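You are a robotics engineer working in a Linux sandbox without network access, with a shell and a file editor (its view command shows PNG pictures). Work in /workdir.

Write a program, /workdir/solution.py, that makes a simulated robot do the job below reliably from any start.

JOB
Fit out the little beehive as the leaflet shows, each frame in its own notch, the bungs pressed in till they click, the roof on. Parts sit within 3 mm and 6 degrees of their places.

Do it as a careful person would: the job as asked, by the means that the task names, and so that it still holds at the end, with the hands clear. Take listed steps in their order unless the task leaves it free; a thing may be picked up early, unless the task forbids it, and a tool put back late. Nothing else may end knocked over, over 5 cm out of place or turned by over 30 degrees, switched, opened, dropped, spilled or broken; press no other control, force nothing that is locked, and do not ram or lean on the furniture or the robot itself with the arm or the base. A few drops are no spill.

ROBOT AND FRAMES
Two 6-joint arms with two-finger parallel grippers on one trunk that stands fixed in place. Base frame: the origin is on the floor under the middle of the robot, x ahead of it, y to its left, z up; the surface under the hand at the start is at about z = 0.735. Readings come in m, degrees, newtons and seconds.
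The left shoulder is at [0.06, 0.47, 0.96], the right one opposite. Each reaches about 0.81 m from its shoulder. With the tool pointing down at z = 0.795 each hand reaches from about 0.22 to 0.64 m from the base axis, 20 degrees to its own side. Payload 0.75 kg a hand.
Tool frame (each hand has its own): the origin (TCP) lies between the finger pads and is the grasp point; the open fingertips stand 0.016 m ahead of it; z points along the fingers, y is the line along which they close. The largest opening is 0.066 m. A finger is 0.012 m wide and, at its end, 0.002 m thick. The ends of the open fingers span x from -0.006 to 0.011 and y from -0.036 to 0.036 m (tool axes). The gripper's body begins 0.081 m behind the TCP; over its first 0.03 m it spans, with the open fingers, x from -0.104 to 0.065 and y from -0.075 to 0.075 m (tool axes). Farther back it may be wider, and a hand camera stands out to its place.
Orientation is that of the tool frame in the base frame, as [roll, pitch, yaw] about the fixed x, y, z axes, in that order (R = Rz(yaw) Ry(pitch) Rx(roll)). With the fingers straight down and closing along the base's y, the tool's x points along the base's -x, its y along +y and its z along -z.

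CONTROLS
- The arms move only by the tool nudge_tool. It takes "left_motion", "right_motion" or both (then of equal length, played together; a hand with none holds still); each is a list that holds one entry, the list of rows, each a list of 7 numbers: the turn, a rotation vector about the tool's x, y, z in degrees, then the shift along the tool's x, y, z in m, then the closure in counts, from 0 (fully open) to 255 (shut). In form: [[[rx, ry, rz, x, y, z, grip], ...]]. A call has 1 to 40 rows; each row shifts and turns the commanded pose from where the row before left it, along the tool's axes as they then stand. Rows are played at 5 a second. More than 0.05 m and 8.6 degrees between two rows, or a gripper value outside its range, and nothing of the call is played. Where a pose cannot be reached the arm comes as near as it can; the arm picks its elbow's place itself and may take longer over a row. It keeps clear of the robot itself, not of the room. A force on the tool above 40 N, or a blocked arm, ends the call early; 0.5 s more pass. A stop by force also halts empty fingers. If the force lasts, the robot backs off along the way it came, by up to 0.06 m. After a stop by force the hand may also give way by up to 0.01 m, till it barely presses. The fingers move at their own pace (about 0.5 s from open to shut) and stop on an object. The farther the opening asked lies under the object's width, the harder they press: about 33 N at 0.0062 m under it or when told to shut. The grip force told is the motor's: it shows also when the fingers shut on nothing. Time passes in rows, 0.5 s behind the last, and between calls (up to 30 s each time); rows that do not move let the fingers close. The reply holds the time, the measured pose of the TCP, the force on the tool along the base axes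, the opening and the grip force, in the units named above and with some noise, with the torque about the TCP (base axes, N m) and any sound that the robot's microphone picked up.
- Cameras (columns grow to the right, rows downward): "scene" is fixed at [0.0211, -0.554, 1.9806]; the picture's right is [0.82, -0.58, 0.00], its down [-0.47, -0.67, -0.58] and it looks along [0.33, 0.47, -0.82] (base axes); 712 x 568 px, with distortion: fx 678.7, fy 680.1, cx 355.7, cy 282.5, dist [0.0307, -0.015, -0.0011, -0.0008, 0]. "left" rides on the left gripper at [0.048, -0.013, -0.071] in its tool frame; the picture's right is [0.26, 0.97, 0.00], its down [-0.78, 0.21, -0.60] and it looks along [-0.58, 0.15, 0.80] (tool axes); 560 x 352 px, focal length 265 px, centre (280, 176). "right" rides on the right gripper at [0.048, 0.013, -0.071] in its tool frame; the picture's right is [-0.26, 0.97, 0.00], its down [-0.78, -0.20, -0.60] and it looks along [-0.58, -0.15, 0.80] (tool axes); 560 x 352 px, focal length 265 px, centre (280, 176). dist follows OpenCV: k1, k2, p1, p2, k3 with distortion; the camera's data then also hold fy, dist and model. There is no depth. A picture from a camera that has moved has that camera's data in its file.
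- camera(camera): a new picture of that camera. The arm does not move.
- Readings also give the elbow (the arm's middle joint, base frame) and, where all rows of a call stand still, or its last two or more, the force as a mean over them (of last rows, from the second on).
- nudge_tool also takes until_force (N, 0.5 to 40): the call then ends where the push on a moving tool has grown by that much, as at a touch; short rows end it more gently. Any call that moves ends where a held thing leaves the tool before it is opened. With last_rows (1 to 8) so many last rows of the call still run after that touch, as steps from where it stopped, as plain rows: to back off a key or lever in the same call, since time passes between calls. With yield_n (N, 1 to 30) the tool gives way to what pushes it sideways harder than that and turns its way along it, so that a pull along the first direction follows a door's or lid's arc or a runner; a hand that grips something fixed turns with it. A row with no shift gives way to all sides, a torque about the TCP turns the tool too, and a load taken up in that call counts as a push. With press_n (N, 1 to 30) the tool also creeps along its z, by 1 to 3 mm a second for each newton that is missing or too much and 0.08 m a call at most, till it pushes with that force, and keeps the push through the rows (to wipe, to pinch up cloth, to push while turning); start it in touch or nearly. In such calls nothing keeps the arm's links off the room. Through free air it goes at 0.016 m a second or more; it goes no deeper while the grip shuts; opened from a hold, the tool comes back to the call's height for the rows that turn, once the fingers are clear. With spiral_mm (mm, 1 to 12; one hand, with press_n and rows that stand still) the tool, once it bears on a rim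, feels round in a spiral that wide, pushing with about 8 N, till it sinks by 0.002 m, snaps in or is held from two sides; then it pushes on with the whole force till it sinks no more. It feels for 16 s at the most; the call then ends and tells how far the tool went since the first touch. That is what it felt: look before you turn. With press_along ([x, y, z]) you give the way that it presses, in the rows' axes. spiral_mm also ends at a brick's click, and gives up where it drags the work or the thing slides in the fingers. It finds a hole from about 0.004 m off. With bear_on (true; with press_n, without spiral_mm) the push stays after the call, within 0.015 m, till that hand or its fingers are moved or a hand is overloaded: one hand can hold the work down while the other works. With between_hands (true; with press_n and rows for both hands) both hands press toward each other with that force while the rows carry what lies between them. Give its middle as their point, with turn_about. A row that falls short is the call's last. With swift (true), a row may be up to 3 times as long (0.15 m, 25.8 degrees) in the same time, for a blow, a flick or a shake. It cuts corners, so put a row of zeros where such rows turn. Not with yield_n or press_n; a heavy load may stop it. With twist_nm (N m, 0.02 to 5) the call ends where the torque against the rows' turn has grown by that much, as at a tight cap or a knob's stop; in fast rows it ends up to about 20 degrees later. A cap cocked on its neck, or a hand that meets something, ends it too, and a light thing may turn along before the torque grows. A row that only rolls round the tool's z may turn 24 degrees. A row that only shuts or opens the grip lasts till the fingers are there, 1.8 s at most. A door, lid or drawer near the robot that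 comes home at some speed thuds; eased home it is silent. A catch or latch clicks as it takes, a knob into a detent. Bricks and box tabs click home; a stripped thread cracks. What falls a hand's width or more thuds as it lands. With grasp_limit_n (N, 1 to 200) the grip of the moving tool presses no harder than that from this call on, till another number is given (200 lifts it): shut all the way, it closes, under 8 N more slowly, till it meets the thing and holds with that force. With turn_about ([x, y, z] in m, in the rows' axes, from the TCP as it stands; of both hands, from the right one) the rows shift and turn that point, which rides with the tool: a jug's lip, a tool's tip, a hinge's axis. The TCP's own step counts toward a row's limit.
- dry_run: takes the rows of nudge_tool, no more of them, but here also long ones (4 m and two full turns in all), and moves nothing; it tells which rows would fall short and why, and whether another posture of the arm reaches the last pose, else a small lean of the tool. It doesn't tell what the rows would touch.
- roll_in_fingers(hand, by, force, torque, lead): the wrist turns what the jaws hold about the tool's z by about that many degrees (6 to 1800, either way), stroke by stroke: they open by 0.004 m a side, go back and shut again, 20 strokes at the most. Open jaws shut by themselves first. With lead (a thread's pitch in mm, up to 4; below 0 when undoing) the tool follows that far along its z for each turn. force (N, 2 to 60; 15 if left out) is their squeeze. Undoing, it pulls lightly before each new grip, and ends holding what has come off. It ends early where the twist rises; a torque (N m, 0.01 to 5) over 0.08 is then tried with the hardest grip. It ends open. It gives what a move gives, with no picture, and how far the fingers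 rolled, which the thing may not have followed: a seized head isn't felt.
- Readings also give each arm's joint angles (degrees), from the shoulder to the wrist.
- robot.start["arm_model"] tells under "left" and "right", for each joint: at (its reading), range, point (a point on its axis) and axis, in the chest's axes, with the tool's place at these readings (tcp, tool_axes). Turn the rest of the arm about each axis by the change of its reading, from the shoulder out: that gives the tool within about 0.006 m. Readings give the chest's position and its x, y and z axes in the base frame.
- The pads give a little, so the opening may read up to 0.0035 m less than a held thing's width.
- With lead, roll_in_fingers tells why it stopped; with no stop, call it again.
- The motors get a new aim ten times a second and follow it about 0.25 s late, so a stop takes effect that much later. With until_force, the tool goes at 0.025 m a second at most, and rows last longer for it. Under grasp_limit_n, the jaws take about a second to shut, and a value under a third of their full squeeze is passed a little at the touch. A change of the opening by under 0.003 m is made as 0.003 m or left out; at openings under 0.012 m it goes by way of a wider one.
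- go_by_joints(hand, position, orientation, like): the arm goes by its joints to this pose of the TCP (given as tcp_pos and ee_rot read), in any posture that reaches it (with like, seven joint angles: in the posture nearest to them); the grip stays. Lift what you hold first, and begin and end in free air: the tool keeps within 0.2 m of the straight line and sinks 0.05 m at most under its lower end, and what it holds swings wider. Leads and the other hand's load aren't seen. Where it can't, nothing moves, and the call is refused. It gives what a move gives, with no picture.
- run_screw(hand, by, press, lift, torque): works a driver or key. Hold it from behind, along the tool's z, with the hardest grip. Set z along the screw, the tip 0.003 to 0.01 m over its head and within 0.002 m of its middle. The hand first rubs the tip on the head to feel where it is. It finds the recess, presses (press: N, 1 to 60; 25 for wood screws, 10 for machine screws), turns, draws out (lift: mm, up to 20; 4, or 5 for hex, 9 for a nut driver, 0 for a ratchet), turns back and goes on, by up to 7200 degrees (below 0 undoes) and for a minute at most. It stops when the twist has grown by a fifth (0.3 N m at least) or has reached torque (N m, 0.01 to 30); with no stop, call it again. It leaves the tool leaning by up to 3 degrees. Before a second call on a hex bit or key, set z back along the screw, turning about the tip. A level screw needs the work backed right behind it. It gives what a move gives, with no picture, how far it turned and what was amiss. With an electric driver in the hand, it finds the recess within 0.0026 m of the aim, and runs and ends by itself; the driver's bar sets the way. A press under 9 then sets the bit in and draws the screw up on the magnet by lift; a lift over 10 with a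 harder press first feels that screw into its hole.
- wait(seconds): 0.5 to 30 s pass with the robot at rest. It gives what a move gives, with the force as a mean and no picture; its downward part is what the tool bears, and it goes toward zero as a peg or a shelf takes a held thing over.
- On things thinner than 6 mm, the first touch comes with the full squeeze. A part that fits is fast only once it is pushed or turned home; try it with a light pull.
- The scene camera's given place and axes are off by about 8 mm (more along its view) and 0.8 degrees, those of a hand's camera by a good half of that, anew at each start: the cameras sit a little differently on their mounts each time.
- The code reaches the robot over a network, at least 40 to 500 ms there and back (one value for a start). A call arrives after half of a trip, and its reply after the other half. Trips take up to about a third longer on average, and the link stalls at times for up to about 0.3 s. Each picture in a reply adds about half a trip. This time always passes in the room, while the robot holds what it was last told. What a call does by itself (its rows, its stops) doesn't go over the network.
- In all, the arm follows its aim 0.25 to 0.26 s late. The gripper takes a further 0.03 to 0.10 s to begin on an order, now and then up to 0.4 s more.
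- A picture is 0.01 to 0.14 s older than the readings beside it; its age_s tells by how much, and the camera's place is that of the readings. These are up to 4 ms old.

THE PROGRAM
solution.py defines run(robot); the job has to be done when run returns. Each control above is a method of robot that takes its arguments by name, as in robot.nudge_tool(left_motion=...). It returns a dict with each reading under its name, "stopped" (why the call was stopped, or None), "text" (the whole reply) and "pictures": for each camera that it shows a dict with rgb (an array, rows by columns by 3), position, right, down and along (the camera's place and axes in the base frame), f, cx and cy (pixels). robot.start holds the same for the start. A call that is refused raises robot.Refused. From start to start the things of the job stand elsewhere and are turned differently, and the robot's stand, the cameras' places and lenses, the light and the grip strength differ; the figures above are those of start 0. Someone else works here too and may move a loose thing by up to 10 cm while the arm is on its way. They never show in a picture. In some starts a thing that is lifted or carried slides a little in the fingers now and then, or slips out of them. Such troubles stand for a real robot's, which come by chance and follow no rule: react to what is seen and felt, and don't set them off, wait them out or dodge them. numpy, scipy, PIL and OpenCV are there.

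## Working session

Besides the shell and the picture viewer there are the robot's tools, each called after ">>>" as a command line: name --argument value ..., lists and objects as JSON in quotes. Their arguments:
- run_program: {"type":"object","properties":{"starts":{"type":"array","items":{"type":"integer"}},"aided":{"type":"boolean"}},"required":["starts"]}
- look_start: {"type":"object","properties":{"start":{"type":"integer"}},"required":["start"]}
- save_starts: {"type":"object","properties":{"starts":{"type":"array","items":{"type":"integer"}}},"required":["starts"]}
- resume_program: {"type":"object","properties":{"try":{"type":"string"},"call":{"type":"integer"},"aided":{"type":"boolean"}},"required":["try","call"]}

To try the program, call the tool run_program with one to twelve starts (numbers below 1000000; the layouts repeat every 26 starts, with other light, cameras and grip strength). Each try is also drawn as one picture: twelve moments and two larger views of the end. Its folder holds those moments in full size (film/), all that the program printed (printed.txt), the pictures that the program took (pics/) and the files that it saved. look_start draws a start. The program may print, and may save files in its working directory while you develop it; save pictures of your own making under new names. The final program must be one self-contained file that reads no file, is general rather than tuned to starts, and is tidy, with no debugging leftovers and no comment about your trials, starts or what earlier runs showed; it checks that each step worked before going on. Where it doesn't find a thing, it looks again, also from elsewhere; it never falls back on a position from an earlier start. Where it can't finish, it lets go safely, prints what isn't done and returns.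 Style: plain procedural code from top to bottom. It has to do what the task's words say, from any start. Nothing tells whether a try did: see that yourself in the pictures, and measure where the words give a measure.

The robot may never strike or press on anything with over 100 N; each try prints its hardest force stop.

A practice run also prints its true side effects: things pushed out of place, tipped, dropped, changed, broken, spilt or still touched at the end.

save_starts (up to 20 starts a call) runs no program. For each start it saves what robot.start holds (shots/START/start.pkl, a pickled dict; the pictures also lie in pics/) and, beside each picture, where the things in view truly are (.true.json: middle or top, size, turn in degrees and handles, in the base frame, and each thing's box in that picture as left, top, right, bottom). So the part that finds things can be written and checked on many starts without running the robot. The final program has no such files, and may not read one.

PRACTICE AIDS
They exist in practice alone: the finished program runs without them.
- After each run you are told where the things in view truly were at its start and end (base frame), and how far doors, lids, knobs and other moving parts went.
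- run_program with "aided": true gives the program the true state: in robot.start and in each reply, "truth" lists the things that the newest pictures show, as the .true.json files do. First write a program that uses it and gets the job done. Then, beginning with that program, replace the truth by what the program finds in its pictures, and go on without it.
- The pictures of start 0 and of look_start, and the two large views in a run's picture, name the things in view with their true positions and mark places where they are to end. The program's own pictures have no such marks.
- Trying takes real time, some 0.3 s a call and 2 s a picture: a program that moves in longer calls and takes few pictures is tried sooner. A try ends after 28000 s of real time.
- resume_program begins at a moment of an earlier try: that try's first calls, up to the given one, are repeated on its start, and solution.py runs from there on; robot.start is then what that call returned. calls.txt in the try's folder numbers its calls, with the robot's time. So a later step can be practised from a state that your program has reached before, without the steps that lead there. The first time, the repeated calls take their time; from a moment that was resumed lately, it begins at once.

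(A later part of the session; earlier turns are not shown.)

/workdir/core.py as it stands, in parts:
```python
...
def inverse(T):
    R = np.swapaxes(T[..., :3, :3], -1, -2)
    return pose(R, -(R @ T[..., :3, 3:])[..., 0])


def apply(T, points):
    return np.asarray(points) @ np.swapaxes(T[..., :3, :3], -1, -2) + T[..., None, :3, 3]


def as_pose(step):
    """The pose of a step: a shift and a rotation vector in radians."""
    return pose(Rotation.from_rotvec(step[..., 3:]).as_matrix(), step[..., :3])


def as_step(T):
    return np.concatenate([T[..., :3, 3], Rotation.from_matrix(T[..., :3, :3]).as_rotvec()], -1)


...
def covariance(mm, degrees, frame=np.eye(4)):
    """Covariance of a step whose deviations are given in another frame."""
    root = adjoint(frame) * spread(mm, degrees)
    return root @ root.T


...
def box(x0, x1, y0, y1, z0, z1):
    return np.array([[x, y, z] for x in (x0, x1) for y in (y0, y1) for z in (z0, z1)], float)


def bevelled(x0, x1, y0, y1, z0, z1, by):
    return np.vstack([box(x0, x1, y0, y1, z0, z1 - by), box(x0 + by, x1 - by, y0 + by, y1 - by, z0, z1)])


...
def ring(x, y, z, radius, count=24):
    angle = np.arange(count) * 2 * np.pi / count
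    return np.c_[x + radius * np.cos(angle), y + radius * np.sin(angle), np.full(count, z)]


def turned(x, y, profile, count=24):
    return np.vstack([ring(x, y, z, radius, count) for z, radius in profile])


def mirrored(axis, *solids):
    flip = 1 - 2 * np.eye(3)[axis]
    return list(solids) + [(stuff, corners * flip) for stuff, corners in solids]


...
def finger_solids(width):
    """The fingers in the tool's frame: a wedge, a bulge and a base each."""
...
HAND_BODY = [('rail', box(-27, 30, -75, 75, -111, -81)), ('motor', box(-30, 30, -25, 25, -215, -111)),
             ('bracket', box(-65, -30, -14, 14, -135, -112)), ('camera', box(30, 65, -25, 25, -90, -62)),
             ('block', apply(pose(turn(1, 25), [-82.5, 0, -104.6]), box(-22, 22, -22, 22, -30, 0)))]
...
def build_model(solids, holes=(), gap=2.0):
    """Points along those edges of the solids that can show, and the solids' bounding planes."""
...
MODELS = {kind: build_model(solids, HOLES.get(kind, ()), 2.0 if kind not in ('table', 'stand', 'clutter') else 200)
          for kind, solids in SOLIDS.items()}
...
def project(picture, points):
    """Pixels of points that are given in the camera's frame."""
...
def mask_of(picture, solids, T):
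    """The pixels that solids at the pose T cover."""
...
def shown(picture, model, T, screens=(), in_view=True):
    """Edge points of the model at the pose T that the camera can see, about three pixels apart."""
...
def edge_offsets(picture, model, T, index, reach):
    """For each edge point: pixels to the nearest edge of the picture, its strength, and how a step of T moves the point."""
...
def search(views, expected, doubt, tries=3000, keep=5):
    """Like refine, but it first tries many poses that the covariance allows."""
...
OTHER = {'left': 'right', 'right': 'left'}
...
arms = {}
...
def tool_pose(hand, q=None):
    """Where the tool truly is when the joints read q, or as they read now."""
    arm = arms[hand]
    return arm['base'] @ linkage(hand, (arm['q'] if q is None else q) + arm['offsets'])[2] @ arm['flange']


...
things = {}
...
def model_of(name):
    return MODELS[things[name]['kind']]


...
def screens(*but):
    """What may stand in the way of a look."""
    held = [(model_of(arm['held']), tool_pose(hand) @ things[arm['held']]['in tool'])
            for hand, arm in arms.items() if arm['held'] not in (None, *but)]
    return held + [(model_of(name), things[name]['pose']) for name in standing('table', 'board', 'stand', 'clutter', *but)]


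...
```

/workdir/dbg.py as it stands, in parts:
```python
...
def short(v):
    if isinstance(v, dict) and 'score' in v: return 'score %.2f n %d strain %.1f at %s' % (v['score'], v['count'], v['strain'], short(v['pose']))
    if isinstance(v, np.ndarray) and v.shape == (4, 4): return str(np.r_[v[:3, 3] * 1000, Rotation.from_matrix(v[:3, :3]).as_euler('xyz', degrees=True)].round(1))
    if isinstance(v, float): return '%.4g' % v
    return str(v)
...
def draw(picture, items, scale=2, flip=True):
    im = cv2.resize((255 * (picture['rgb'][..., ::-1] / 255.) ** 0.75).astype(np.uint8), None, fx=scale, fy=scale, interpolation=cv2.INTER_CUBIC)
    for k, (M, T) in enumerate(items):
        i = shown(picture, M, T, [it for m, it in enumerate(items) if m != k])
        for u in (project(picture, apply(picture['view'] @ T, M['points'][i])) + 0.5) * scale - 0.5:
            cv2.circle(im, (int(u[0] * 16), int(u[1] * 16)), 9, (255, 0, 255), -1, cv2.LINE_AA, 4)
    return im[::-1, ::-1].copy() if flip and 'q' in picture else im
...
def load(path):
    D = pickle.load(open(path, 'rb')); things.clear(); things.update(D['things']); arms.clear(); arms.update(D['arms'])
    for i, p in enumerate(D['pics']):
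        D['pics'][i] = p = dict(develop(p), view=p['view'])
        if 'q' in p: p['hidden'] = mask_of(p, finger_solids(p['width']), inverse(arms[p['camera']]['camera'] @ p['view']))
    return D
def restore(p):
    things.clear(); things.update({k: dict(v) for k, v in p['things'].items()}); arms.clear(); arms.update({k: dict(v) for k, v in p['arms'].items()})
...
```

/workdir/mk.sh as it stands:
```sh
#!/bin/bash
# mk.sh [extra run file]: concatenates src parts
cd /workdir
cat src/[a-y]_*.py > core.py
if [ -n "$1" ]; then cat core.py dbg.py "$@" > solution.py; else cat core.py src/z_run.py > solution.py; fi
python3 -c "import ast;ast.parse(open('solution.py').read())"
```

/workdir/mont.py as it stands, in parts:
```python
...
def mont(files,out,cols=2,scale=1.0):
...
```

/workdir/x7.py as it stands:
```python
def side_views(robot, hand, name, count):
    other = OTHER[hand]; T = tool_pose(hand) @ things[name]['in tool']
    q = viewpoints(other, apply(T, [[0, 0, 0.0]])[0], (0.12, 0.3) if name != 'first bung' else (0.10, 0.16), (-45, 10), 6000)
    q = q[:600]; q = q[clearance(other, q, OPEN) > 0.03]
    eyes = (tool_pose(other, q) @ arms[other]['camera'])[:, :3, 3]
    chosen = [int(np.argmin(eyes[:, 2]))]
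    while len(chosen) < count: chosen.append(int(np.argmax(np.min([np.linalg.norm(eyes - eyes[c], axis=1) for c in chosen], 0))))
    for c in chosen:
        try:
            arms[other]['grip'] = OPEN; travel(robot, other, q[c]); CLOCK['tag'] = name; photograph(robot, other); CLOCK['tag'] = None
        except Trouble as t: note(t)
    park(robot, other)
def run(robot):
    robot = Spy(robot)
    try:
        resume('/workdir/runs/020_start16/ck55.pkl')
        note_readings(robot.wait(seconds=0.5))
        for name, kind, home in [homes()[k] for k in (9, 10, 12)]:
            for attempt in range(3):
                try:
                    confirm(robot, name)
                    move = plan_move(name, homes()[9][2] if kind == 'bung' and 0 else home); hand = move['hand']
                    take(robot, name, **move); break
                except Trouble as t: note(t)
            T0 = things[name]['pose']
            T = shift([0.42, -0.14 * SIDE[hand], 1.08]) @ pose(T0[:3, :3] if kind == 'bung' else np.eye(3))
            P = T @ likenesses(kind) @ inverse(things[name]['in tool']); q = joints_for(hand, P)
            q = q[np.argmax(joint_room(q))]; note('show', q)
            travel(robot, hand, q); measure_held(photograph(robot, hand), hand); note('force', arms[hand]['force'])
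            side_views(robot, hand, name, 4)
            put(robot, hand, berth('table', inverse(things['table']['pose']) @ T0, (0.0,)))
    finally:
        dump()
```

>>> resume_program --try "020_start16" --call 55

```text
start 16: the program crashed; ended at 379 s after 61 calls; force stops 0; side effects: hive bung0 is still touched; picture: runs/024_start16/film.png
truly, at the start (base frame, m): mating hive box middle [0.526, 0.015, 0.802], turned -90.0 degrees; honey frame middle [0.633, 0.358, 0.785], turned -90.0 degrees; foundation frame middle [0.633, 0.202, 0.785], turned -90.0 degrees; brood frame middle [0.633, 0.41, 0.785], turned -90.0 degrees; foundation frame middle [0.633, 0.254, 0.785], turned -90.0 degrees; honey frame middle [0.633, 0.306, 0.785], turned -90.0 degrees; queen excluder middle [0.455, -0.17, 0.787], turned -90.0 degrees; frame feeder middle [0.455, -0.235, 0.786], turned -90.0 degrees; landing board middle [0.42, -0.36, 0.754], turned -90.0 degrees; entrance block middle [0.49, -0.37, 0.766], turned -90.0 degrees; crown board middle [0.419, 0.294, 0.757], turned -38.0 degrees; hive roof middle [0.623, -0.282, 0.773], turned -90.0 degrees; feed hole bung middle [0.485, -0.3, 0.755], turned -90.0 degrees; feed hole bung middle [0.36, -0.407, 0.746], turned 166.0 degrees; hive parts board middle [0.545, 0.015, 0.745], turned -90.0 degrees
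truly, at the end (base frame, m): mating hive box middle [0.526, 0.015, 0.802], turned -90.0 degrees; honey frame middle [0.633, 0.358, 0.785], turned -90.0 degrees; foundation frame middle [0.633, 0.202, 0.785], turned -90.0 degrees; brood frame middle [0.633, 0.41, 0.785], turned -90.0 degrees; foundation frame middle [0.633, 0.254, 0.785], turned -90.0 degrees; honey frame middle [0.633, 0.306, 0.785], turned -90.0 degrees; queen excluder middle [0.455, -0.17, 0.787], turned -90.0 degrees; frame feeder middle [0.455, -0.235, 0.786], turned -90.0 degrees; landing board middle [0.42, -0.36, 0.754], turned -90.0 degrees; entrance block middle [0.49, -0.37, 0.766], turned -90.0 degrees; crown board middle [0.417, 0.293, 0.757], turned 143.0 degrees; hive roof middle [0.623, -0.282, 0.773], turned -90.0 degrees; feed hole bung middle [0.43, -0.138, 1.093], turned 180.0 degrees; feed hole bung middle [0.36, -0.407, 0.746], turned 166.0 degrees; hive parts board middle [0.545, 0.015, 0.745], turned -90.0 degrees
.36 -116.93]
[72 232s] held crown board score 0.79 n 411 [-0.1  0.  -0.1  0.1  0.1 -0. ] width 13.5
[72 232s] force [-1.   0.2 -7. ]
[79 265s] the right arm finds no free way
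[86 305s] held crown board score 0.83 n 418 [ 0.1 -0.2  0.   0.4 -0.1  0.3] width 13.5
   lower -1.4 -0.1 -8.6 r0.2 o0 f1 | -0.9 0.1 -6.3 r0.4 o0 f1 | 0.5 0.6 -4.1 r0.4 o0 f2 | 1.3 0.2 -2.2 r0.3 o0 f2 | 2.3 0.3 -0.8 r0.5 o0 f1 | 1.7 0.4 0.0 r0.4 o1 f7 (6)
[93 311s] held crown board score 0.84 n 422 [ 0.   0.  -0.1  0.4  0.1  0.1] width 13.5
[93 311s] gate 0 0.0002864
   lower 1.9 0.5 0.2 r0.6 o0 f7 (1)
[93 311s] seated crown board drop 0 left -0.2
[96 315s] after crown board score 0.93 n 764 [ 1.7 -1.2  0.1  0.  -0.2  0.4]
[100 333s] confirm first bung score 0.81 n 79 strain 0.1 at [ 473.  -303.6  744.4   -0.6    3.4   -3.1]
[100 333s] PLAN first bung right 4.783 0 [ 473.9 -312.9  767.6 -175.9  -34.3   84.5] False
[103 353s] before first bung score 0.72 n 116 strain 0.4 at [ 473.  -303.4  743.8   -0.5    2.7   -2.8] [ 0.1  0.2 -0.7  0.1 -0.7  0.3] opening 0.05
   lower -0.1 -2.0 -13.7 r0.4 o0 f3 | 1.7 -1.2 -8.9 r0.6 o0 f4 | 2.6 0.6 -5.3 r0.7 o0 f3 | 2.9 0.6 -1.9 r1.0 o0 f3 | -2.3 0.7 -1.1 r0.5 o1 f3 | -2.4 0.5 -0.7 r0.7 o2 f2 | 0.2 0.5 1.4 r0.6 o1 f2 (7)
[111 362s] closed 0.0262 0.028
[113 364s] held first bung score 0.80 n 81 [ 0.3 -0.2  0.4 -0.7  2.6 -1.6] width 26.2
[113 364s] show [  52.57   14.64   67.34  -26.16   81.69 -125.2 ]
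[116 378s] held first bung score 0.83 n 78 [-0.3  0.   0.4  1.2 -1.7  0.1] width 26.2
[116 378s] force [ 2.   1.7 -3.4]
Traceback (most recent call last):
  File "solution.py", line 1534, in run
    side_views(robot, hand, name, 4)
    ~~~~~~~~~~^^^^^^^^^^^^^^^^^^^^^^
  File "solution.py", line 1510, in side_views
    chosen = [int(np.argmin(eyes[:, 2]))]
                  ~~~~~~~~~^^^^^^^^^^^^
ValueError: attempt to get argmin of an empty sequence
```

```bash
cd /workdir && head -12 runs/024_start16/printed.txt | cut -c1-250; sed -i 's/(0.10, 0.16), (-45, 10)/(0.15, 0.24), (-45, 10)/; s/for k in (9, 10, 12)/for k in (10, 12)/; s/q = q\[:600\]; q = q\[clearance(other, q, OPEN) > 0.03\]/q = q[:1200]; q = q[clearance(other, q, OPEN) > 0.015]/' x7.py && ./mk.sh x7.py && cat > t36.py <<'E'
exec(open('core.py').read()); exec(open('dbg.py').read())
import sys; from mont import mont
D=load(f'runs/{sys.argv[1]}/log.pkl'); ims=[]
for p in D['pics']:
    if p['tag']==sys.argv[2]:
        restore(p); h=OTHER[p['camera']]; n=arms[h]['held']; T=tool_pose(h)@things[n]['in tool']
        fit=search([(p,model_of(n),())],T,covariance(2,1)); print(short(fit),short(inverse(T)@fit['pose']))
        ims.append(draw(p,[(model_of(n),fit['pose'])] if len(sys.argv)>3 else [],scale=1.6,flip=False))
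mont(ims,'v/a.png',2)
E
python3 t36.py 024_start16 "crown board"
```

```text
[59 208s] confirm crown board score 0.86 n 878 strain 2.5 at [414.7 292.6 742.7  -2.1  -1.5  51.5]
[59 208s] PLAN crown board left 2.605 0 [407.2 284.7 768.5 177.2 -41.5  53.3] True
[61 216s] before crown board score 0.86 n 760 strain 0.7 at [414.8 291.8 742.4  -2.1  -1.9  51.6] [-0.5 -0.5 -0.3 -0.  -0.3  0.1] opening 0.036
   lower -0.0 1.8 -13.7 r0.5 o0 f3 | -0.1 1.1 -9.3 r0.6 o0 f2 | 0.7 -0.8 -6.7 r0.5 o0 f2 | 1.4 -1.5 -4.1 r0.3 o0 f4 | 2.1 -2.3 -2.0 r0.3 o0 f4 | 1.4 -2.1 -0.2 r0.4 o0 f4 (6)
[68 224s] closed 0.0135 0.014
[70 226s] held crown board score 0.80 n 410 [-0.6 -0.  -0.1 -0.1 -0.  -0.4] width 13.5
[70 226s] show [  54.98    7.78   80.36  -33.48   70.36 -116.93]
[72 232s] held crown board score 0.79 n 411 [-0.1  0.  -0.1  0.1  0.1 -0. ] width 13.5
[72 232s] force [-1.   0.2 -7. ]
[79 265s] the right arm finds no free way
[86 305s] held crown board score 0.83 n 418 [ 0.1 -0.2  0.   0.4 -0.1  0.3] width 13.5
   lower -1.4 -0.1 -8.6 r0.2 o0 f1 | -0.9 0.1 -6.3 r0.4 o0 f1 | 0.5 0.6 -4.1 r0.4 o0 f2 | 1.3 0.2 -2.2 r0.3 o0 f2 | 2.3 0.3 -0.8 r0.5 o0 f1 | 1.7 0.4 0.0 r0.4 o1 f7 (6)
score 0.77 n 311 strain 1.9 at [ 418.3  139.4 1077.2    0.8    1.2    0.2] [ 0.  -0.7 -1.9  0.5  0.8  0. ]
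score 0.79 n 266 strain 2.6 at [ 417.6  140.9 1077.1    0.2    1.1    0.9] [-0.7  0.9 -2.3 -0.1  0.7  0.8]
score 0.71 n 269 strain 1.2 at [ 416.9  140.1 1078.     0.7    0.6   -0.3] [-1.4  0.1 -1.4  0.3  0.2 -0.4]
```

View /workdir/v/a.png

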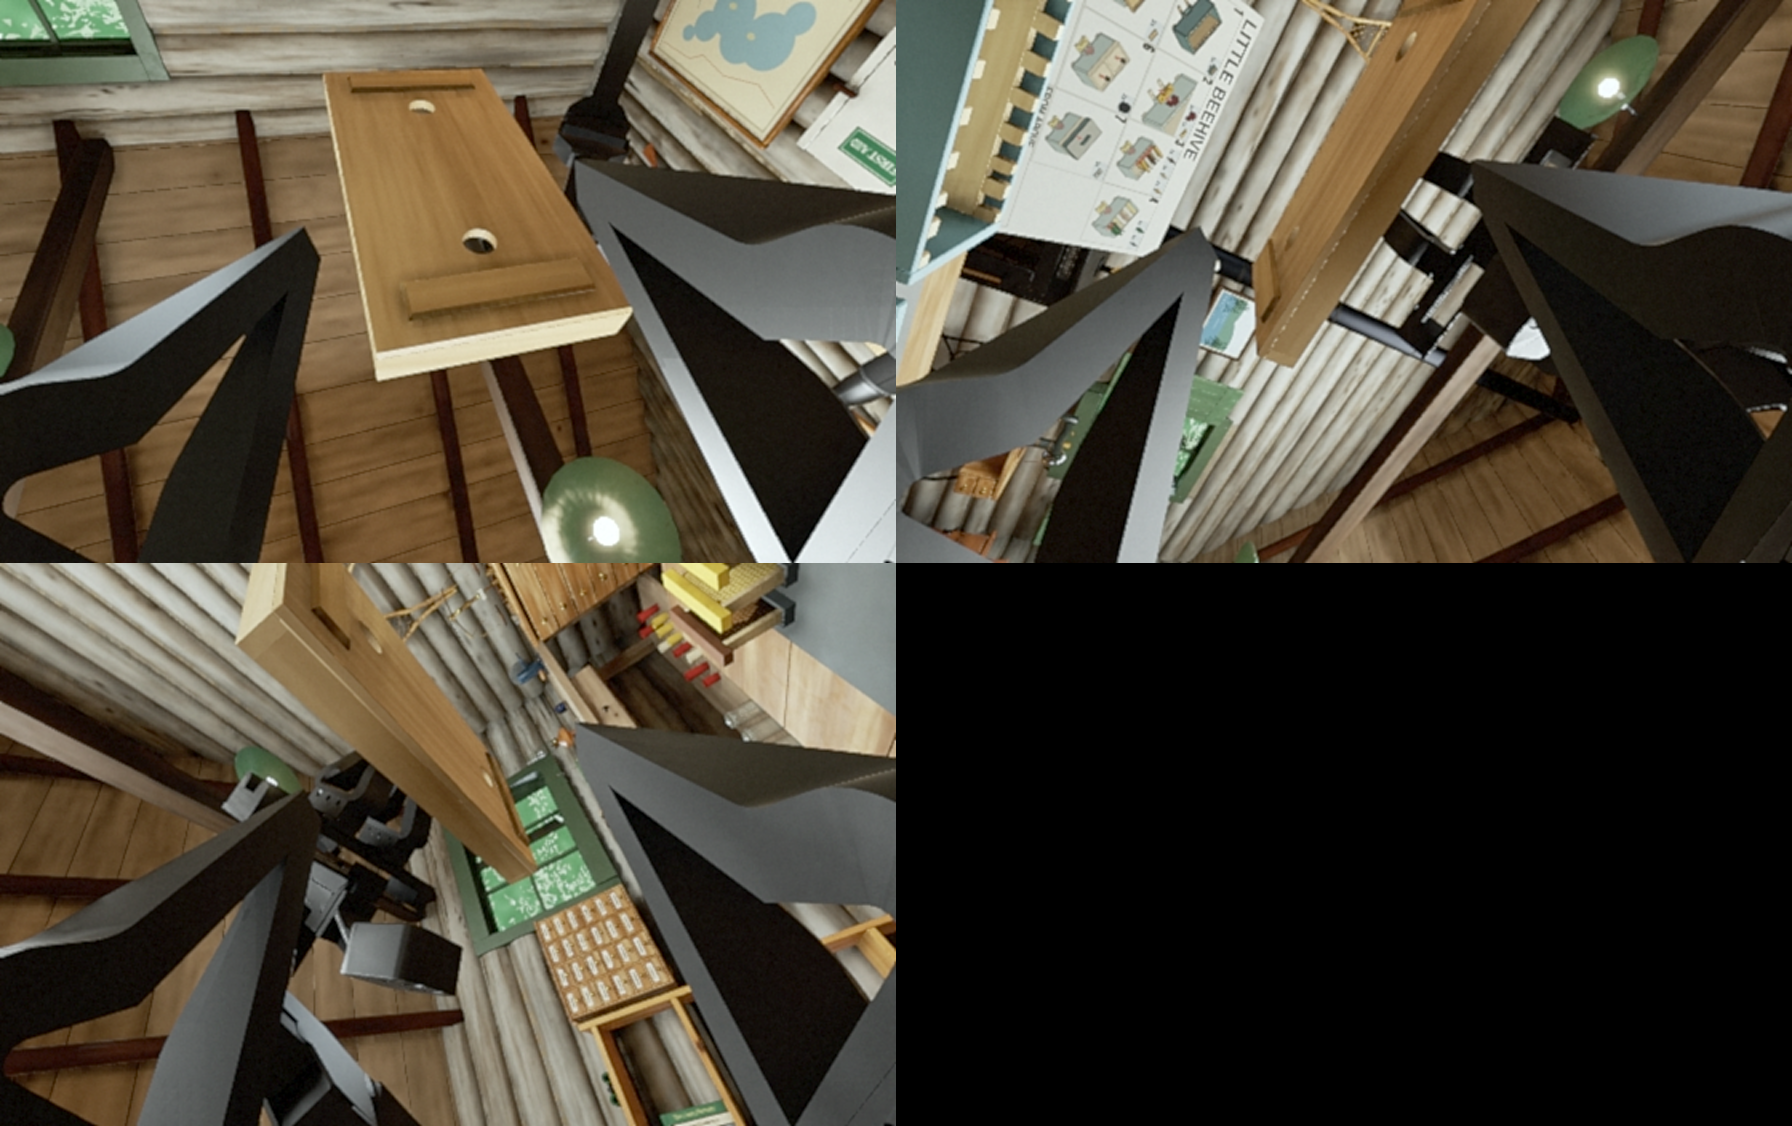

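>>> resume_program --try "020_start16" --call 55

```text
start 16: the program ran to its end; ended at 437 s after 78 calls; force stops 0; side effects: none; picture: runs/025_start16/film.png
truly, at the start (base frame, m): mating hive box middle [0.526, 0.015, 0.802], turned -90.0 degrees; honey frame middle [0.633, 0.358, 0.785], turned -90.0 degrees; foundation frame middle [0.633, 0.202, 0.785], turned -90.0 degrees; brood frame middle [0.633, 0.41, 0.785], turned -90.0 degrees; foundation frame middle [0.633, 0.254, 0.785], turned -90.0 degrees; honey frame middle [0.633, 0.306, 0.785], turned -90.0 degrees; queen excluder middle [0.455, -0.17, 0.787], turned -90.0 degrees; frame feeder middle [0.455, -0.235, 0.786], turned -90.0 degrees; landing board middle [0.42, -0.36, 0.754], turned -90.0 degrees; entrance block middle [0.49, -0.37, 0.766], turned -90.0 degrees; crown board middle [0.419, 0.294, 0.757], turned -38.0 degrees; hive roof middle [0.623, -0.282, 0.773], turned -90.0 degrees; feed hole bung middle [0.485, -0.3, 0.755], turned -90.0 degrees; feed hole bung middle [0.36, -0.407, 0.746], turned 166.0 degrees; hive parts board middle [0.545, 0.015, 0.745], turned -90.0 degrees
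truly, at the end (base frame, m): mating hive box middle [0.526, 0.015, 0.802], turned -90.0 degrees; honey frame middle [0.633, 0.358, 0.785], turned -90.0 degrees; foundation frame middle [0.633, 0.202, 0.785], turned -90.0 degrees; brood frame middle [0.633, 0.41, 0.785], turned -90.0 degrees; foundation frame middle [0.633, 0.254, 0.785], turned -90.0 degrees; honey frame middle [0.633, 0.306, 0.785], turned -90.0 degrees; queen excluder middle [0.455, -0.17, 0.787], turned -90.0 degrees; frame feeder middle [0.455, -0.235, 0.786], turned -90.0 degrees; landing board middle [0.42, -0.36, 0.754], turned -90.0 degrees; entrance block middle [0.49, -0.37, 0.766], turned -90.0 degrees; crown board middle [0.419, 0.294, 0.757], turned -38.0 degrees; hive roof middle [0.622, -0.281, 0.773], turned -90.0 degrees; feed hole bung middle [0.483, -0.301, 0.755], turned -88.0 degrees; hive parts board middle [0.545, 0.015, 0.745], turned -90.0 degrees; beehive leaflet middle [0.82, 0.015, 0.868], turned -90.0 degrees
[58 200s] confirm first bung score 0.79 n 90 strain 0.1 at [ 473.1 -303.6  744.5   -0.4    3.5   -3.3]
[58 200s] PLAN first bung right 4.727 0 [ 473.9 -313.7  766.7 -175.5  -39.5   83.8] False
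[60 209s] before first bung score 0.70 n 117 strain 0.4 at [ 473.2 -303.5  743.9   -0.3    2.8   -3.1] [ 0.1  0.1 -0.6  0.1 -0.7  0.2] opening 0.05
   lower 0.1 -1.1 -14.3 r0.5 o0 f3 | 0.9 -0.7 -10.1 r0.5 o0 f4 | 1.6 -0.4 -7.2 r0.6 o0 f3 | 2.9 -0.5 -3.2 r0.7 o0 f4 | 1.8 0.6 -0.5 r0.7 o0 f3 (5)
[66 216s] closed 0.0262 0.028
[68 217s] held first bung score 0.70 n 83 [-0.9 -0.2  2.3 -0.9  0.1 -2. ] width 26.2
[68 217s] show [  55.05   11.44   74.42  -33.65   75.22 -118.88]
[71 232s] held first bung score 0.80 n 84 [-0.2  0.   0.3  0.1  0.  -0.1] width 26.2
[71 232s] force [ 0.8  1.1 -4.1]
[71 232s] the left arm finds no free way
[84 286s] held first bung score 0.77 n 82 [-0.2  0.1  0.5  0.2  1.8  0.1] width 26.0
   lower 0.7 0.2 -8.6 r0.1 o0 f3 | 2.2 0.3 -3.6 r0.5 o0 f4 | 3.1 0.6 -1.5 r0.7 o0 f4 | 0.8 0.3 0.9 r0.7 o0 f4 (4)
[89 291s] held first bung score 0.81 n 82 [-0.1  0.   0.  -0.1  0.1 -0.1] width 26.0
[89 291s] gate 0 -0.0009574
   lower 1.0 0.1 1.1 r0.6 o0 f4 (1)
[89 291s] seated first bung drop 0 left -1.1
[92 294s] after first bung score 0.73 n 117 [-1.9 -0.2 -1.3  0.9 -1.8  0.3]
[95 307s] confirm roof score 0.74 n 461 strain 1.3 at [ 613.4 -286.1  744.2   -0.2    0.4  179.3]
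[95 307s] PLAN roof right 3.418 0 [ 612.9 -304.   796.2  179.4  -55.2   89.8] True
[98 319s] before roof score 0.69 n 367 strain 3.9 at [ 611.6 -285.3  743.6   -0.4   -0.   179.4] [ 1.8 -0.8 -1.5 -0.1 -0.4  0. ] opening 0.038
   lower -0.8 -1.2 -14.6 r0.1 o0 f3 | 0.3 -1.0 -11.4 r0.2 o1 f2 | 1.7 -0.9 -6.7 r0.4 o0 f2 | 2.6 -0.4 -2.1 r0.6 o0 f4 | 0.1 0.1 0.3 r0.4 o0 f3 (5)
[104 326s] closed 0.0156 0.016
[106 328s] held roof score 0.67 n 335 [-1.5  0.   0.  -0.3 -0.1 -0.2] width 15.6
[106 328s] show [ 23.11   9.11  80.99  50.77  73.94 101.77]
[108 334s] held roof score 0.68 n 334 [-0.  -0.  -0.   0.1 -0.1  0.1] width 15.6
[108 334s] force [11.7  3.6  0.8]
[126 429s] held roof score 0.66 n 334 [ 0.  -0.  -0.   0.1  0.   0.2] width 15.6
   lower 1.7 -1.6 -6.9 r0.4 o0 f-0 | 2.9 -1.7 -2.5 r0.4 o0 f3 | 0.3 -0.0 -0.3 r0.2 o0 f2 (3)
[130 433s] held roof score 0.66 n 335 [ 0.1  0.   0.2 -0.   0.  -0. ] width 15.6
[130 433s] gate 0 0.0003849
   lower 0.4 -0.4 -0.0 r0.2 o0 f2 (1)
[130 433s] seated roof drop 0 left 0.0
[133 437s] after roof score 0.77 n 380 [ 0.8 -0.7 -1.4  0.1 -0.1 -0.1]
```

```bash
cd /workdir && python3 t36.py 025_start16 "roof" && cp v/a.png v/b.png && python3 t36.py 025_start16 "first bung" && python3 -c "
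import cv2,numpy as np
a=cv2.imread('v/a.png'); b=cv2.imread('v/b.png'); cv2.imwrite('v/b.png',cv2.resize(b,None,fx=0.8,fy=0.8,interpolation=cv2.INTER_AREA)); cv2.imwrite('v/a.png',cv2.resize(a,None,fx=0.7,fy=0.7,interpolation=cv2.INTER_AREA))"
```

```text
score 0.83 n 256 strain 2.6 at [ 420.2 -144.6 1075.4    1.2    0.7 -179.6] [ 1.1  1.6 -0.5  0.2  1.2  0.3]
score 0.77 n 194 strain 2.9 at [ 419.8 -146.  1075.8    1.    -0.3  179.9] [ 1.4  3.1 -0.1  0.   0.2 -0.1]
score 0.84 n 211 strain 1.7 at [ 423.3 -143.1 1074.8    0.8   -0.7  179.5] [-2.1  0.1 -1.1 -0.2 -0.2 -0.5]
score 0.76 n 273 strain 2.4 at [ 423.9 -142.  1075.6    0.9   -0.3 -179.6] [-2.7 -1.  -0.3 -0.1  0.3  0.4]
score 0.57 n 91 strain 0.3 at [ 419.1 -137.8 1081.9   -3.    -0.5  -93. ] [-0.1 -0.7  0.8 -0.1 -0.2 -0. ]
score 0.60 n 75 strain 0.5 at [ 418.7 -138.3 1082.    -2.7   -0.2  -93. ] [ 0.5 -1.1  0.7  0.2  0.1  0. ]
score 0.53 n 114 strain 0.6 at [ 418.8 -137.4 1082.1   -2.7   -0.4  -93.1] [-0.4 -1.   0.9  0.2 -0.1 -0. ]
```

View /workdir/v/b.png

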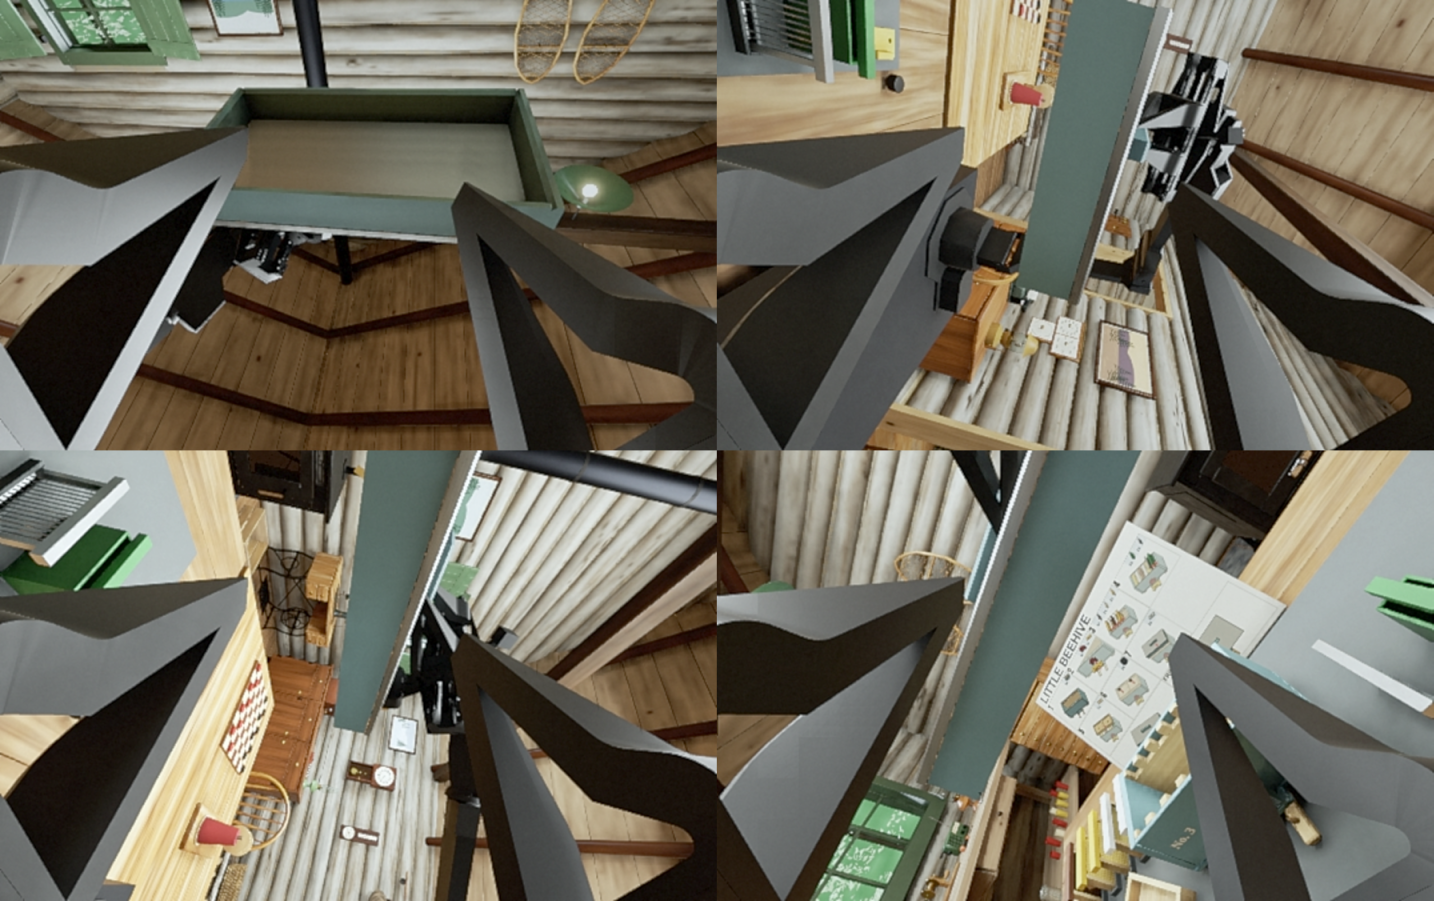

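```bash
cd /workdir && cat > pfit.py <<'E'
exec(open('core.py').read()); exec(open('dbg.py').read())
import sys; from mont import mont
def gather(runs, kind, near=0.33):
    out=[]
    for r in runs:
        D=load(f'runs/{r}/log.pkl')
        for p in D['pics']:
            if 'q' not in p: continue
            restore(p)
            for n,t in things.items():
                if t['kind']!=kind or t['pose'] is None: continue
                T=t['pose']
                for h,a in arms.items():
                    if a['held']==n:
                        T=tool_pose(h)@t['in tool']
                        if h!=p['camera']: p['hidden']=p['hidden']|mask_of(p,finger_solids(a['width'])+HAND_BODY,tool_pose(h)) if kind=='bung' else p['hidden']
                if np.linalg.norm(apply(p['view'],[T[:3,3]]))>near: continue
                b=screens(n)
                if len(shown(p,MODELS[kind],T,b))<40: continue
                f=search([(p,MODELS[kind],b)],T,covariance(2,1),500,2)
                if f['score']>0.5: out.append([p,f['pose'],b,T])
    return out
def pfit(views, make, P, free, gap=2.0, rounds=(5,4,3,2,2,2), sd=3.0, pose_doubt=covariance(2,1)):
    """Gauss-Newton over shape parameters and poses; sample motion from the nearest corner-interpolated edge."""
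    P=dict(P); P0=dict(P)
    for reach in rounds:
        solids,holes=make(P); M=build_model(solids,holes,gap)
        C=np.vstack([c for _,c in solids]+list(holes))/1000
        # each sample lies between two corners: find them along its direction
        d=M['along']/np.linalg.norm(M['along'],axis=1,keepdims=True); rel=C[None]-M['points'][:,None]
        s=(rel*d[:,None]).sum(2); off=np.linalg.norm(rel-s[...,None]*d[:,None],axis=2)>1e-6
        a=np.where(off|(s>0),-9,s).argmax(1); b=np.where(off|(s<=0),9,s).argmin(1); i=np.arange(len(d)); w=(-s[i,a]/(s[i,b]-s[i,a]))[:,None]
        dP=[]
        for k in free:
            s2,h2=make(dict(P,**{k:P[k]+0.01})); dC=(np.vstack([c for _,c in s2]+list(h2))/1000-C)/0.01
            dP.append(dC[a]*(1-w)+dC[b]*w)
        dP=np.array(dP); n=len(free); N=n+6*len(views); H=np.zeros((N,N)); g=np.zeros(N); sc=[]
        H[:n,:n]=np.eye(n)/sd**2; g[:n]=[(P0[k]-P[k])/sd**2 for k in free]
        for m,v in enumerate(views):
            p,T,bl,T0=v; idx=shown(p,M,T,bl); o,st,J=edge_offsets(p,M,T,idx,reach)
            JJ=np.c_[np.einsum('ij,kij->ik',J[:,:3],dP[:,idx]),J]; wt=st/(1+(o/(0.4*reach))**2)**2*2/reach**2
            ii=np.r_[:n,n+6*m:n+6*m+6]; H[np.ix_(ii,ii)]+=JJ.T*wt@JJ; g[ii]+=JJ.T*wt@o
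            pr=np.linalg.inv(pose_doubt); H[n+6*m:n+6*m+6,n+6*m:n+6*m+6]+=pr; g[n+6*m:n+6*m+6]-=pr@as_step(inverse(T0)@T)
            sc.append(np.mean(st*np.exp(-0.5*(o/0.8)**2)))
        x=np.linalg.solve(H,g)
        for j,k in enumerate(free): P[k]+=x[j]
        for m,v in enumerate(views): v[1]=v[1]@as_pose(x[n+6*m:n+6*m+6])
    S=np.sqrt(np.diag(np.linalg.inv(H))[:n])
    print(' '.join('%s=%.1f(%.1f)'%(k,P[k],s) for k,s in zip(free,S))); print('scores',np.array(sc))
    return P,build_model(*make(P),gap)
def crop(p,M,T,scale=3,size=(900,560),dots=True):
    im=draw(p,[(M,T)] if dots else [],scale,False); u=project(p,apply(p['view']@T,M['points'][shown(p,M,T)])).mean(0)*scale
    x=int(np.clip(u[0]-size[0]/2,0,im.shape[1]-size[0])); y=int(np.clip(u[1]-size[1]/2,0,im.shape[0]-size[1])); return im[y:y+size[1],x:x+size[0]]
E
cat > t37.py <<'E'
exec(open('pfit.py').read())
def crown(P):
    g=P.get
    return ([('wood', box(-g('x'), g('x'), -g('y'), g('y'), g('z0'), g('zf'))), ('wood', box(-g('xi'), g('xi'), -g('rb'), g('rb'), g('zf'), g('zr')))]
    + mirrored(0, ('wood', box(g('xi'), g('x'), -g('y'), g('y'), g('zf'), 30))) + mirrored(1, ('wood', box(-g('xi'), g('xi'), g('yi'), g('y'), g('zf'), 30)),
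      ('wood', box(-g('cx'), g('cx'), g('c0'), g('c1'), g('cz'), g('z0'))))), [ring(0, y, z, g('hr')) for y in (-g('hy'), g('hy')) for z in (g('zf'),g('z0'))]
V=gather(['024_start16'],'crown'); print(len(V),[v[0]['tag'] for v in V])
P=dict(x=66,y=127,z0=4,zf=10.6,xi=57.6,yi=118.4,rb=7,zr=27.8,cx=48,c0=98,c1=113,cz=0,hr=9,hy=69.6)
P,M=pfit(V,crown,P,[k for k in P if k!='y'],rounds=(6,6,5,4,4,3,3,2,2,2))
side=[v for v in V if v[0]['tag']]
mont([crop(v[0],M,v[1]) for v in side]+[crop(side[0][0],M,side[0][1],dots=False)],'v/a.png',2)
E
python3 t37.py
```

```text
10 [None, None, None, None, 'crown board', 'crown board', 'crown board', None, None, None]
x=66.1(0.1) z0=3.9(0.2) zf=10.6(0.1) xi=57.7(0.0) yi=118.4(0.1) rb=7.0(0.0) zr=27.8(0.2) cx=47.5(0.4) c0=94.1(0.3) c1=112.5(0.2) cz=-0.2(0.3) hr=9.4(0.0) hy=69.5(0.1)
scores [0.86 0.87 0.84 0.84 0.75 0.75 0.78 0.88 0.9  0.94]
```

View /workdir/v/a.png

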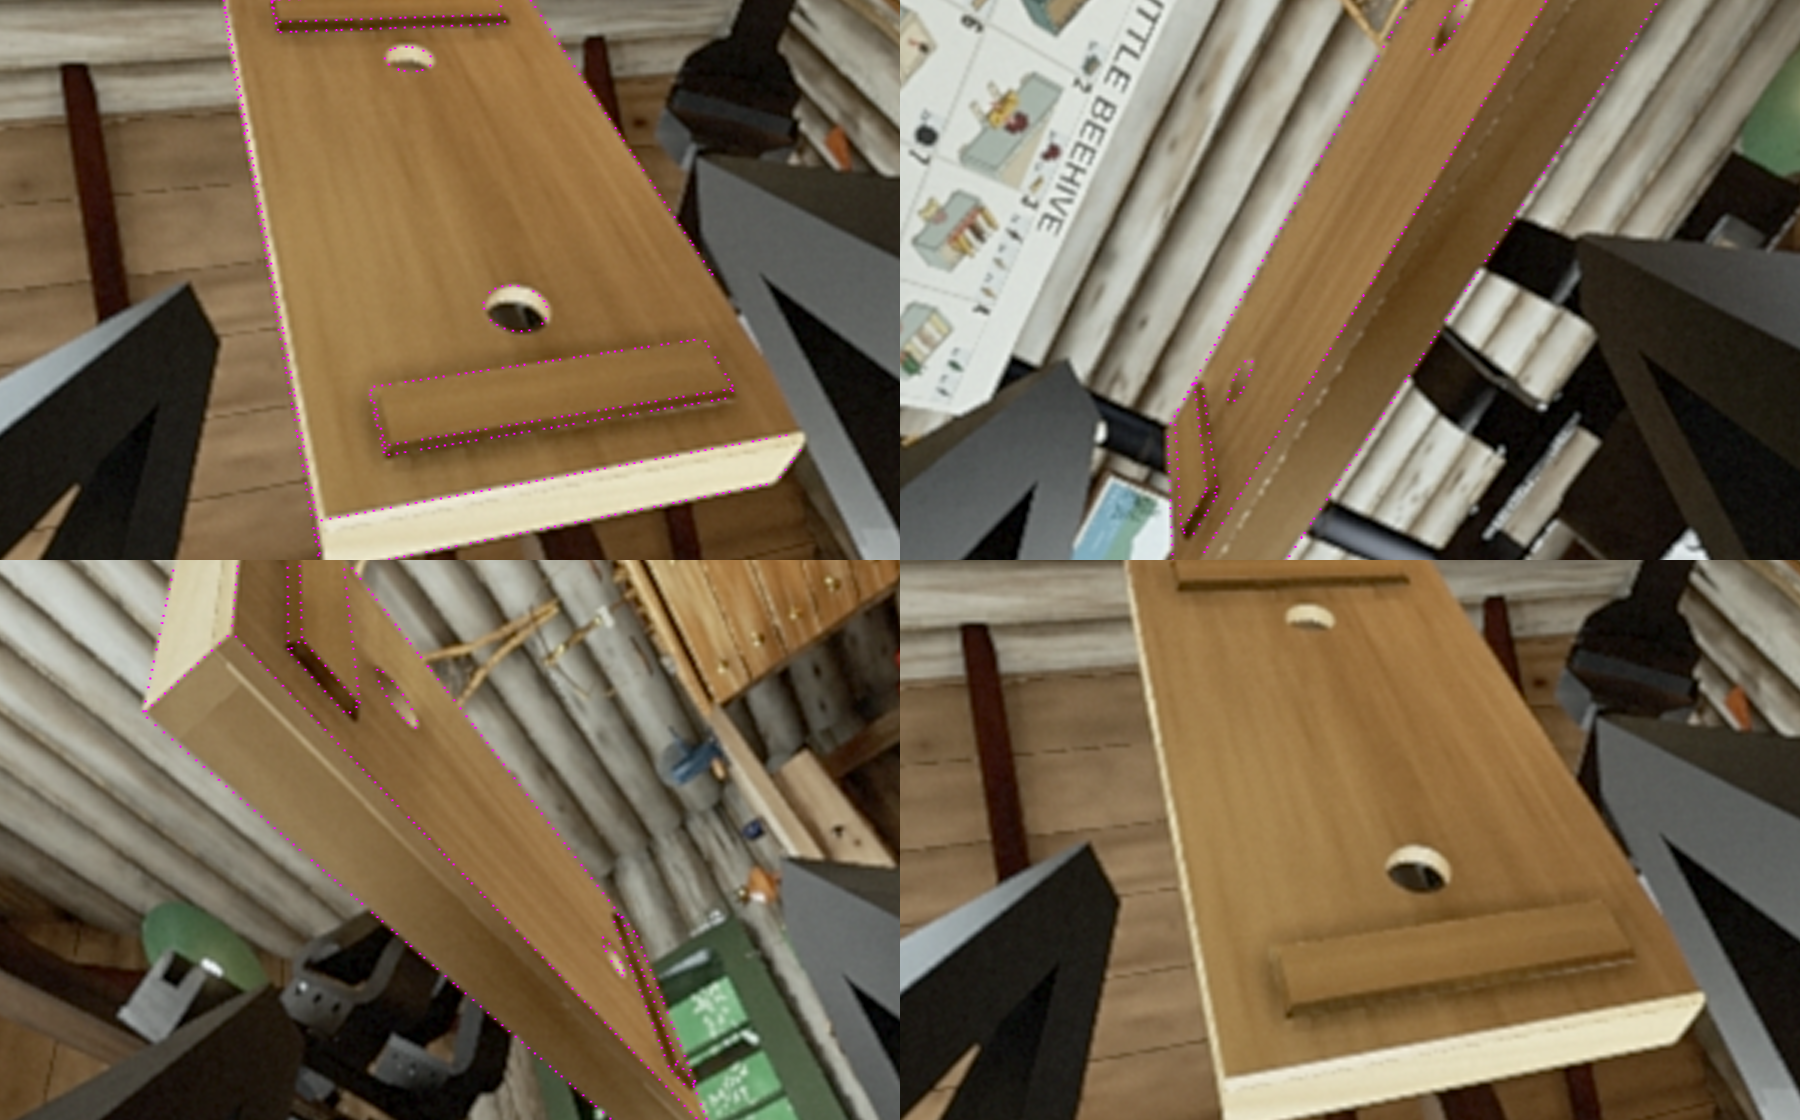

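```bash
cd /workdir && cat > t38.py <<'E'
exec(open('pfit.py').read())
def roof(P):
    g=P.get
    return ([('teal', bevelled(-g('hx'), g('hx'), -g('hy'), g('hy'), g('zt'), g('zh'), 1.5)), ('tin', box(-g('tx'), g('tx'), -g('ty'), g('ty'), g('zs'), g('zt'))),
       ('wood',box(-g('xi'),g('xi'),-g('yi'),g('yi'),g('zi'),g('zs')))]
    + mirrored(0, ('teal', box(g('xi'), g('x'), -g('y'), g('y'), g('z0'), g('zs')))) + mirrored(1, ('teal', box(-g('xi'), g('xi'), g('yi'), g('y'), g('z0'), g('zs'))))), []
V=gather(['025_start16'],'roof'); print(len(V),[v[0]['tag'] for v in V])
P=dict(hx=8,hy=45,zt=38.3,zh=58.2,tx=76,ty=137,zs=32,xi=69,yi=130,zi=31,x=74,y=135,z0=0)
P,M=pfit(V,roof,P,[k for k in P if k not in('zt',)],rounds=(6,6,5,4,4,3,3,2,2,2))
side=[v for v in V if v[0]['tag']]
mont([crop(side[0][0],M,side[0][1],3,(1300,400)),crop(side[0][0],M,side[0][1],3,(1300,400),False),np.hstack([crop(v[0],M,v[1],2,(430,600)) for v in side[1:]])],'v/a.png',1)
def bung(P):
    g=P.get
    return [('black', turned(0, 0, [(g('z1'), g('r')-g('b')), (g('z1')+g('b'), g('r')), (g('z2')-g('b'), g('r')), (g('z2'), g('r')-g('b'))])), ('black', turned(0, 0, [(g('z0'), g('r0')), (g('zc'), g('rs')),(g('z1'), g('rs'))]))],[]
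V=gather(['025_start16'],'bung',0.26); print(len(V),[v[0]['tag'] for v in V])
P=dict(z1=7,r=14,b=1,z2=22,z0=0,r0=7.5,zc=2,rs=8.8)
P,M=pfit(V,bung,P,[k for k in P if k not in('z2','zc')],gap=1,rounds=(4,3,3,2,2,2))
side=[v for v in V if v[0]['tag']]
mont([crop(v[0],M,v[1],6,(400,400),d) for d in (True,False) for v in side],'v/b.png',3)
E
python3 t38.py
```

```text
17 [None, None, None, None, None, None, None, None, None, None, 'roof', 'roof', 'roof', 'roof', None, None, None]
hx=7.9(0.0) hy=45.2(0.2) zh=58.1(0.3) tx=75.6(0.2) ty=136.5(0.5) zs=33.0(0.1) xi=71.3(0.4) yi=129.6(0.5) zi=33.0(0.3) x=75.3(0.2) y=136.0(0.5) z0=0.5(0.2)
scores [0.77 0.83 0.55 0.58 0.55 0.84 0.74 0.71 0.68 0.69 0.77 0.85 0.79 0.75 0.68 0.67 0.78]
10 [None, None, None, None, 'first bung', 'first bung', 'first bung', None, None, None]
z1=7.2(0.4) r=14.0(0.1) b=1.2(0.1) z0=0.4(0.5) r0=7.1(0.6) rs=8.8(0.4)
scores [0.77 0.72 0.66 0.86 0.63 0.66 0.67 0.78 0.83 0.72]
```

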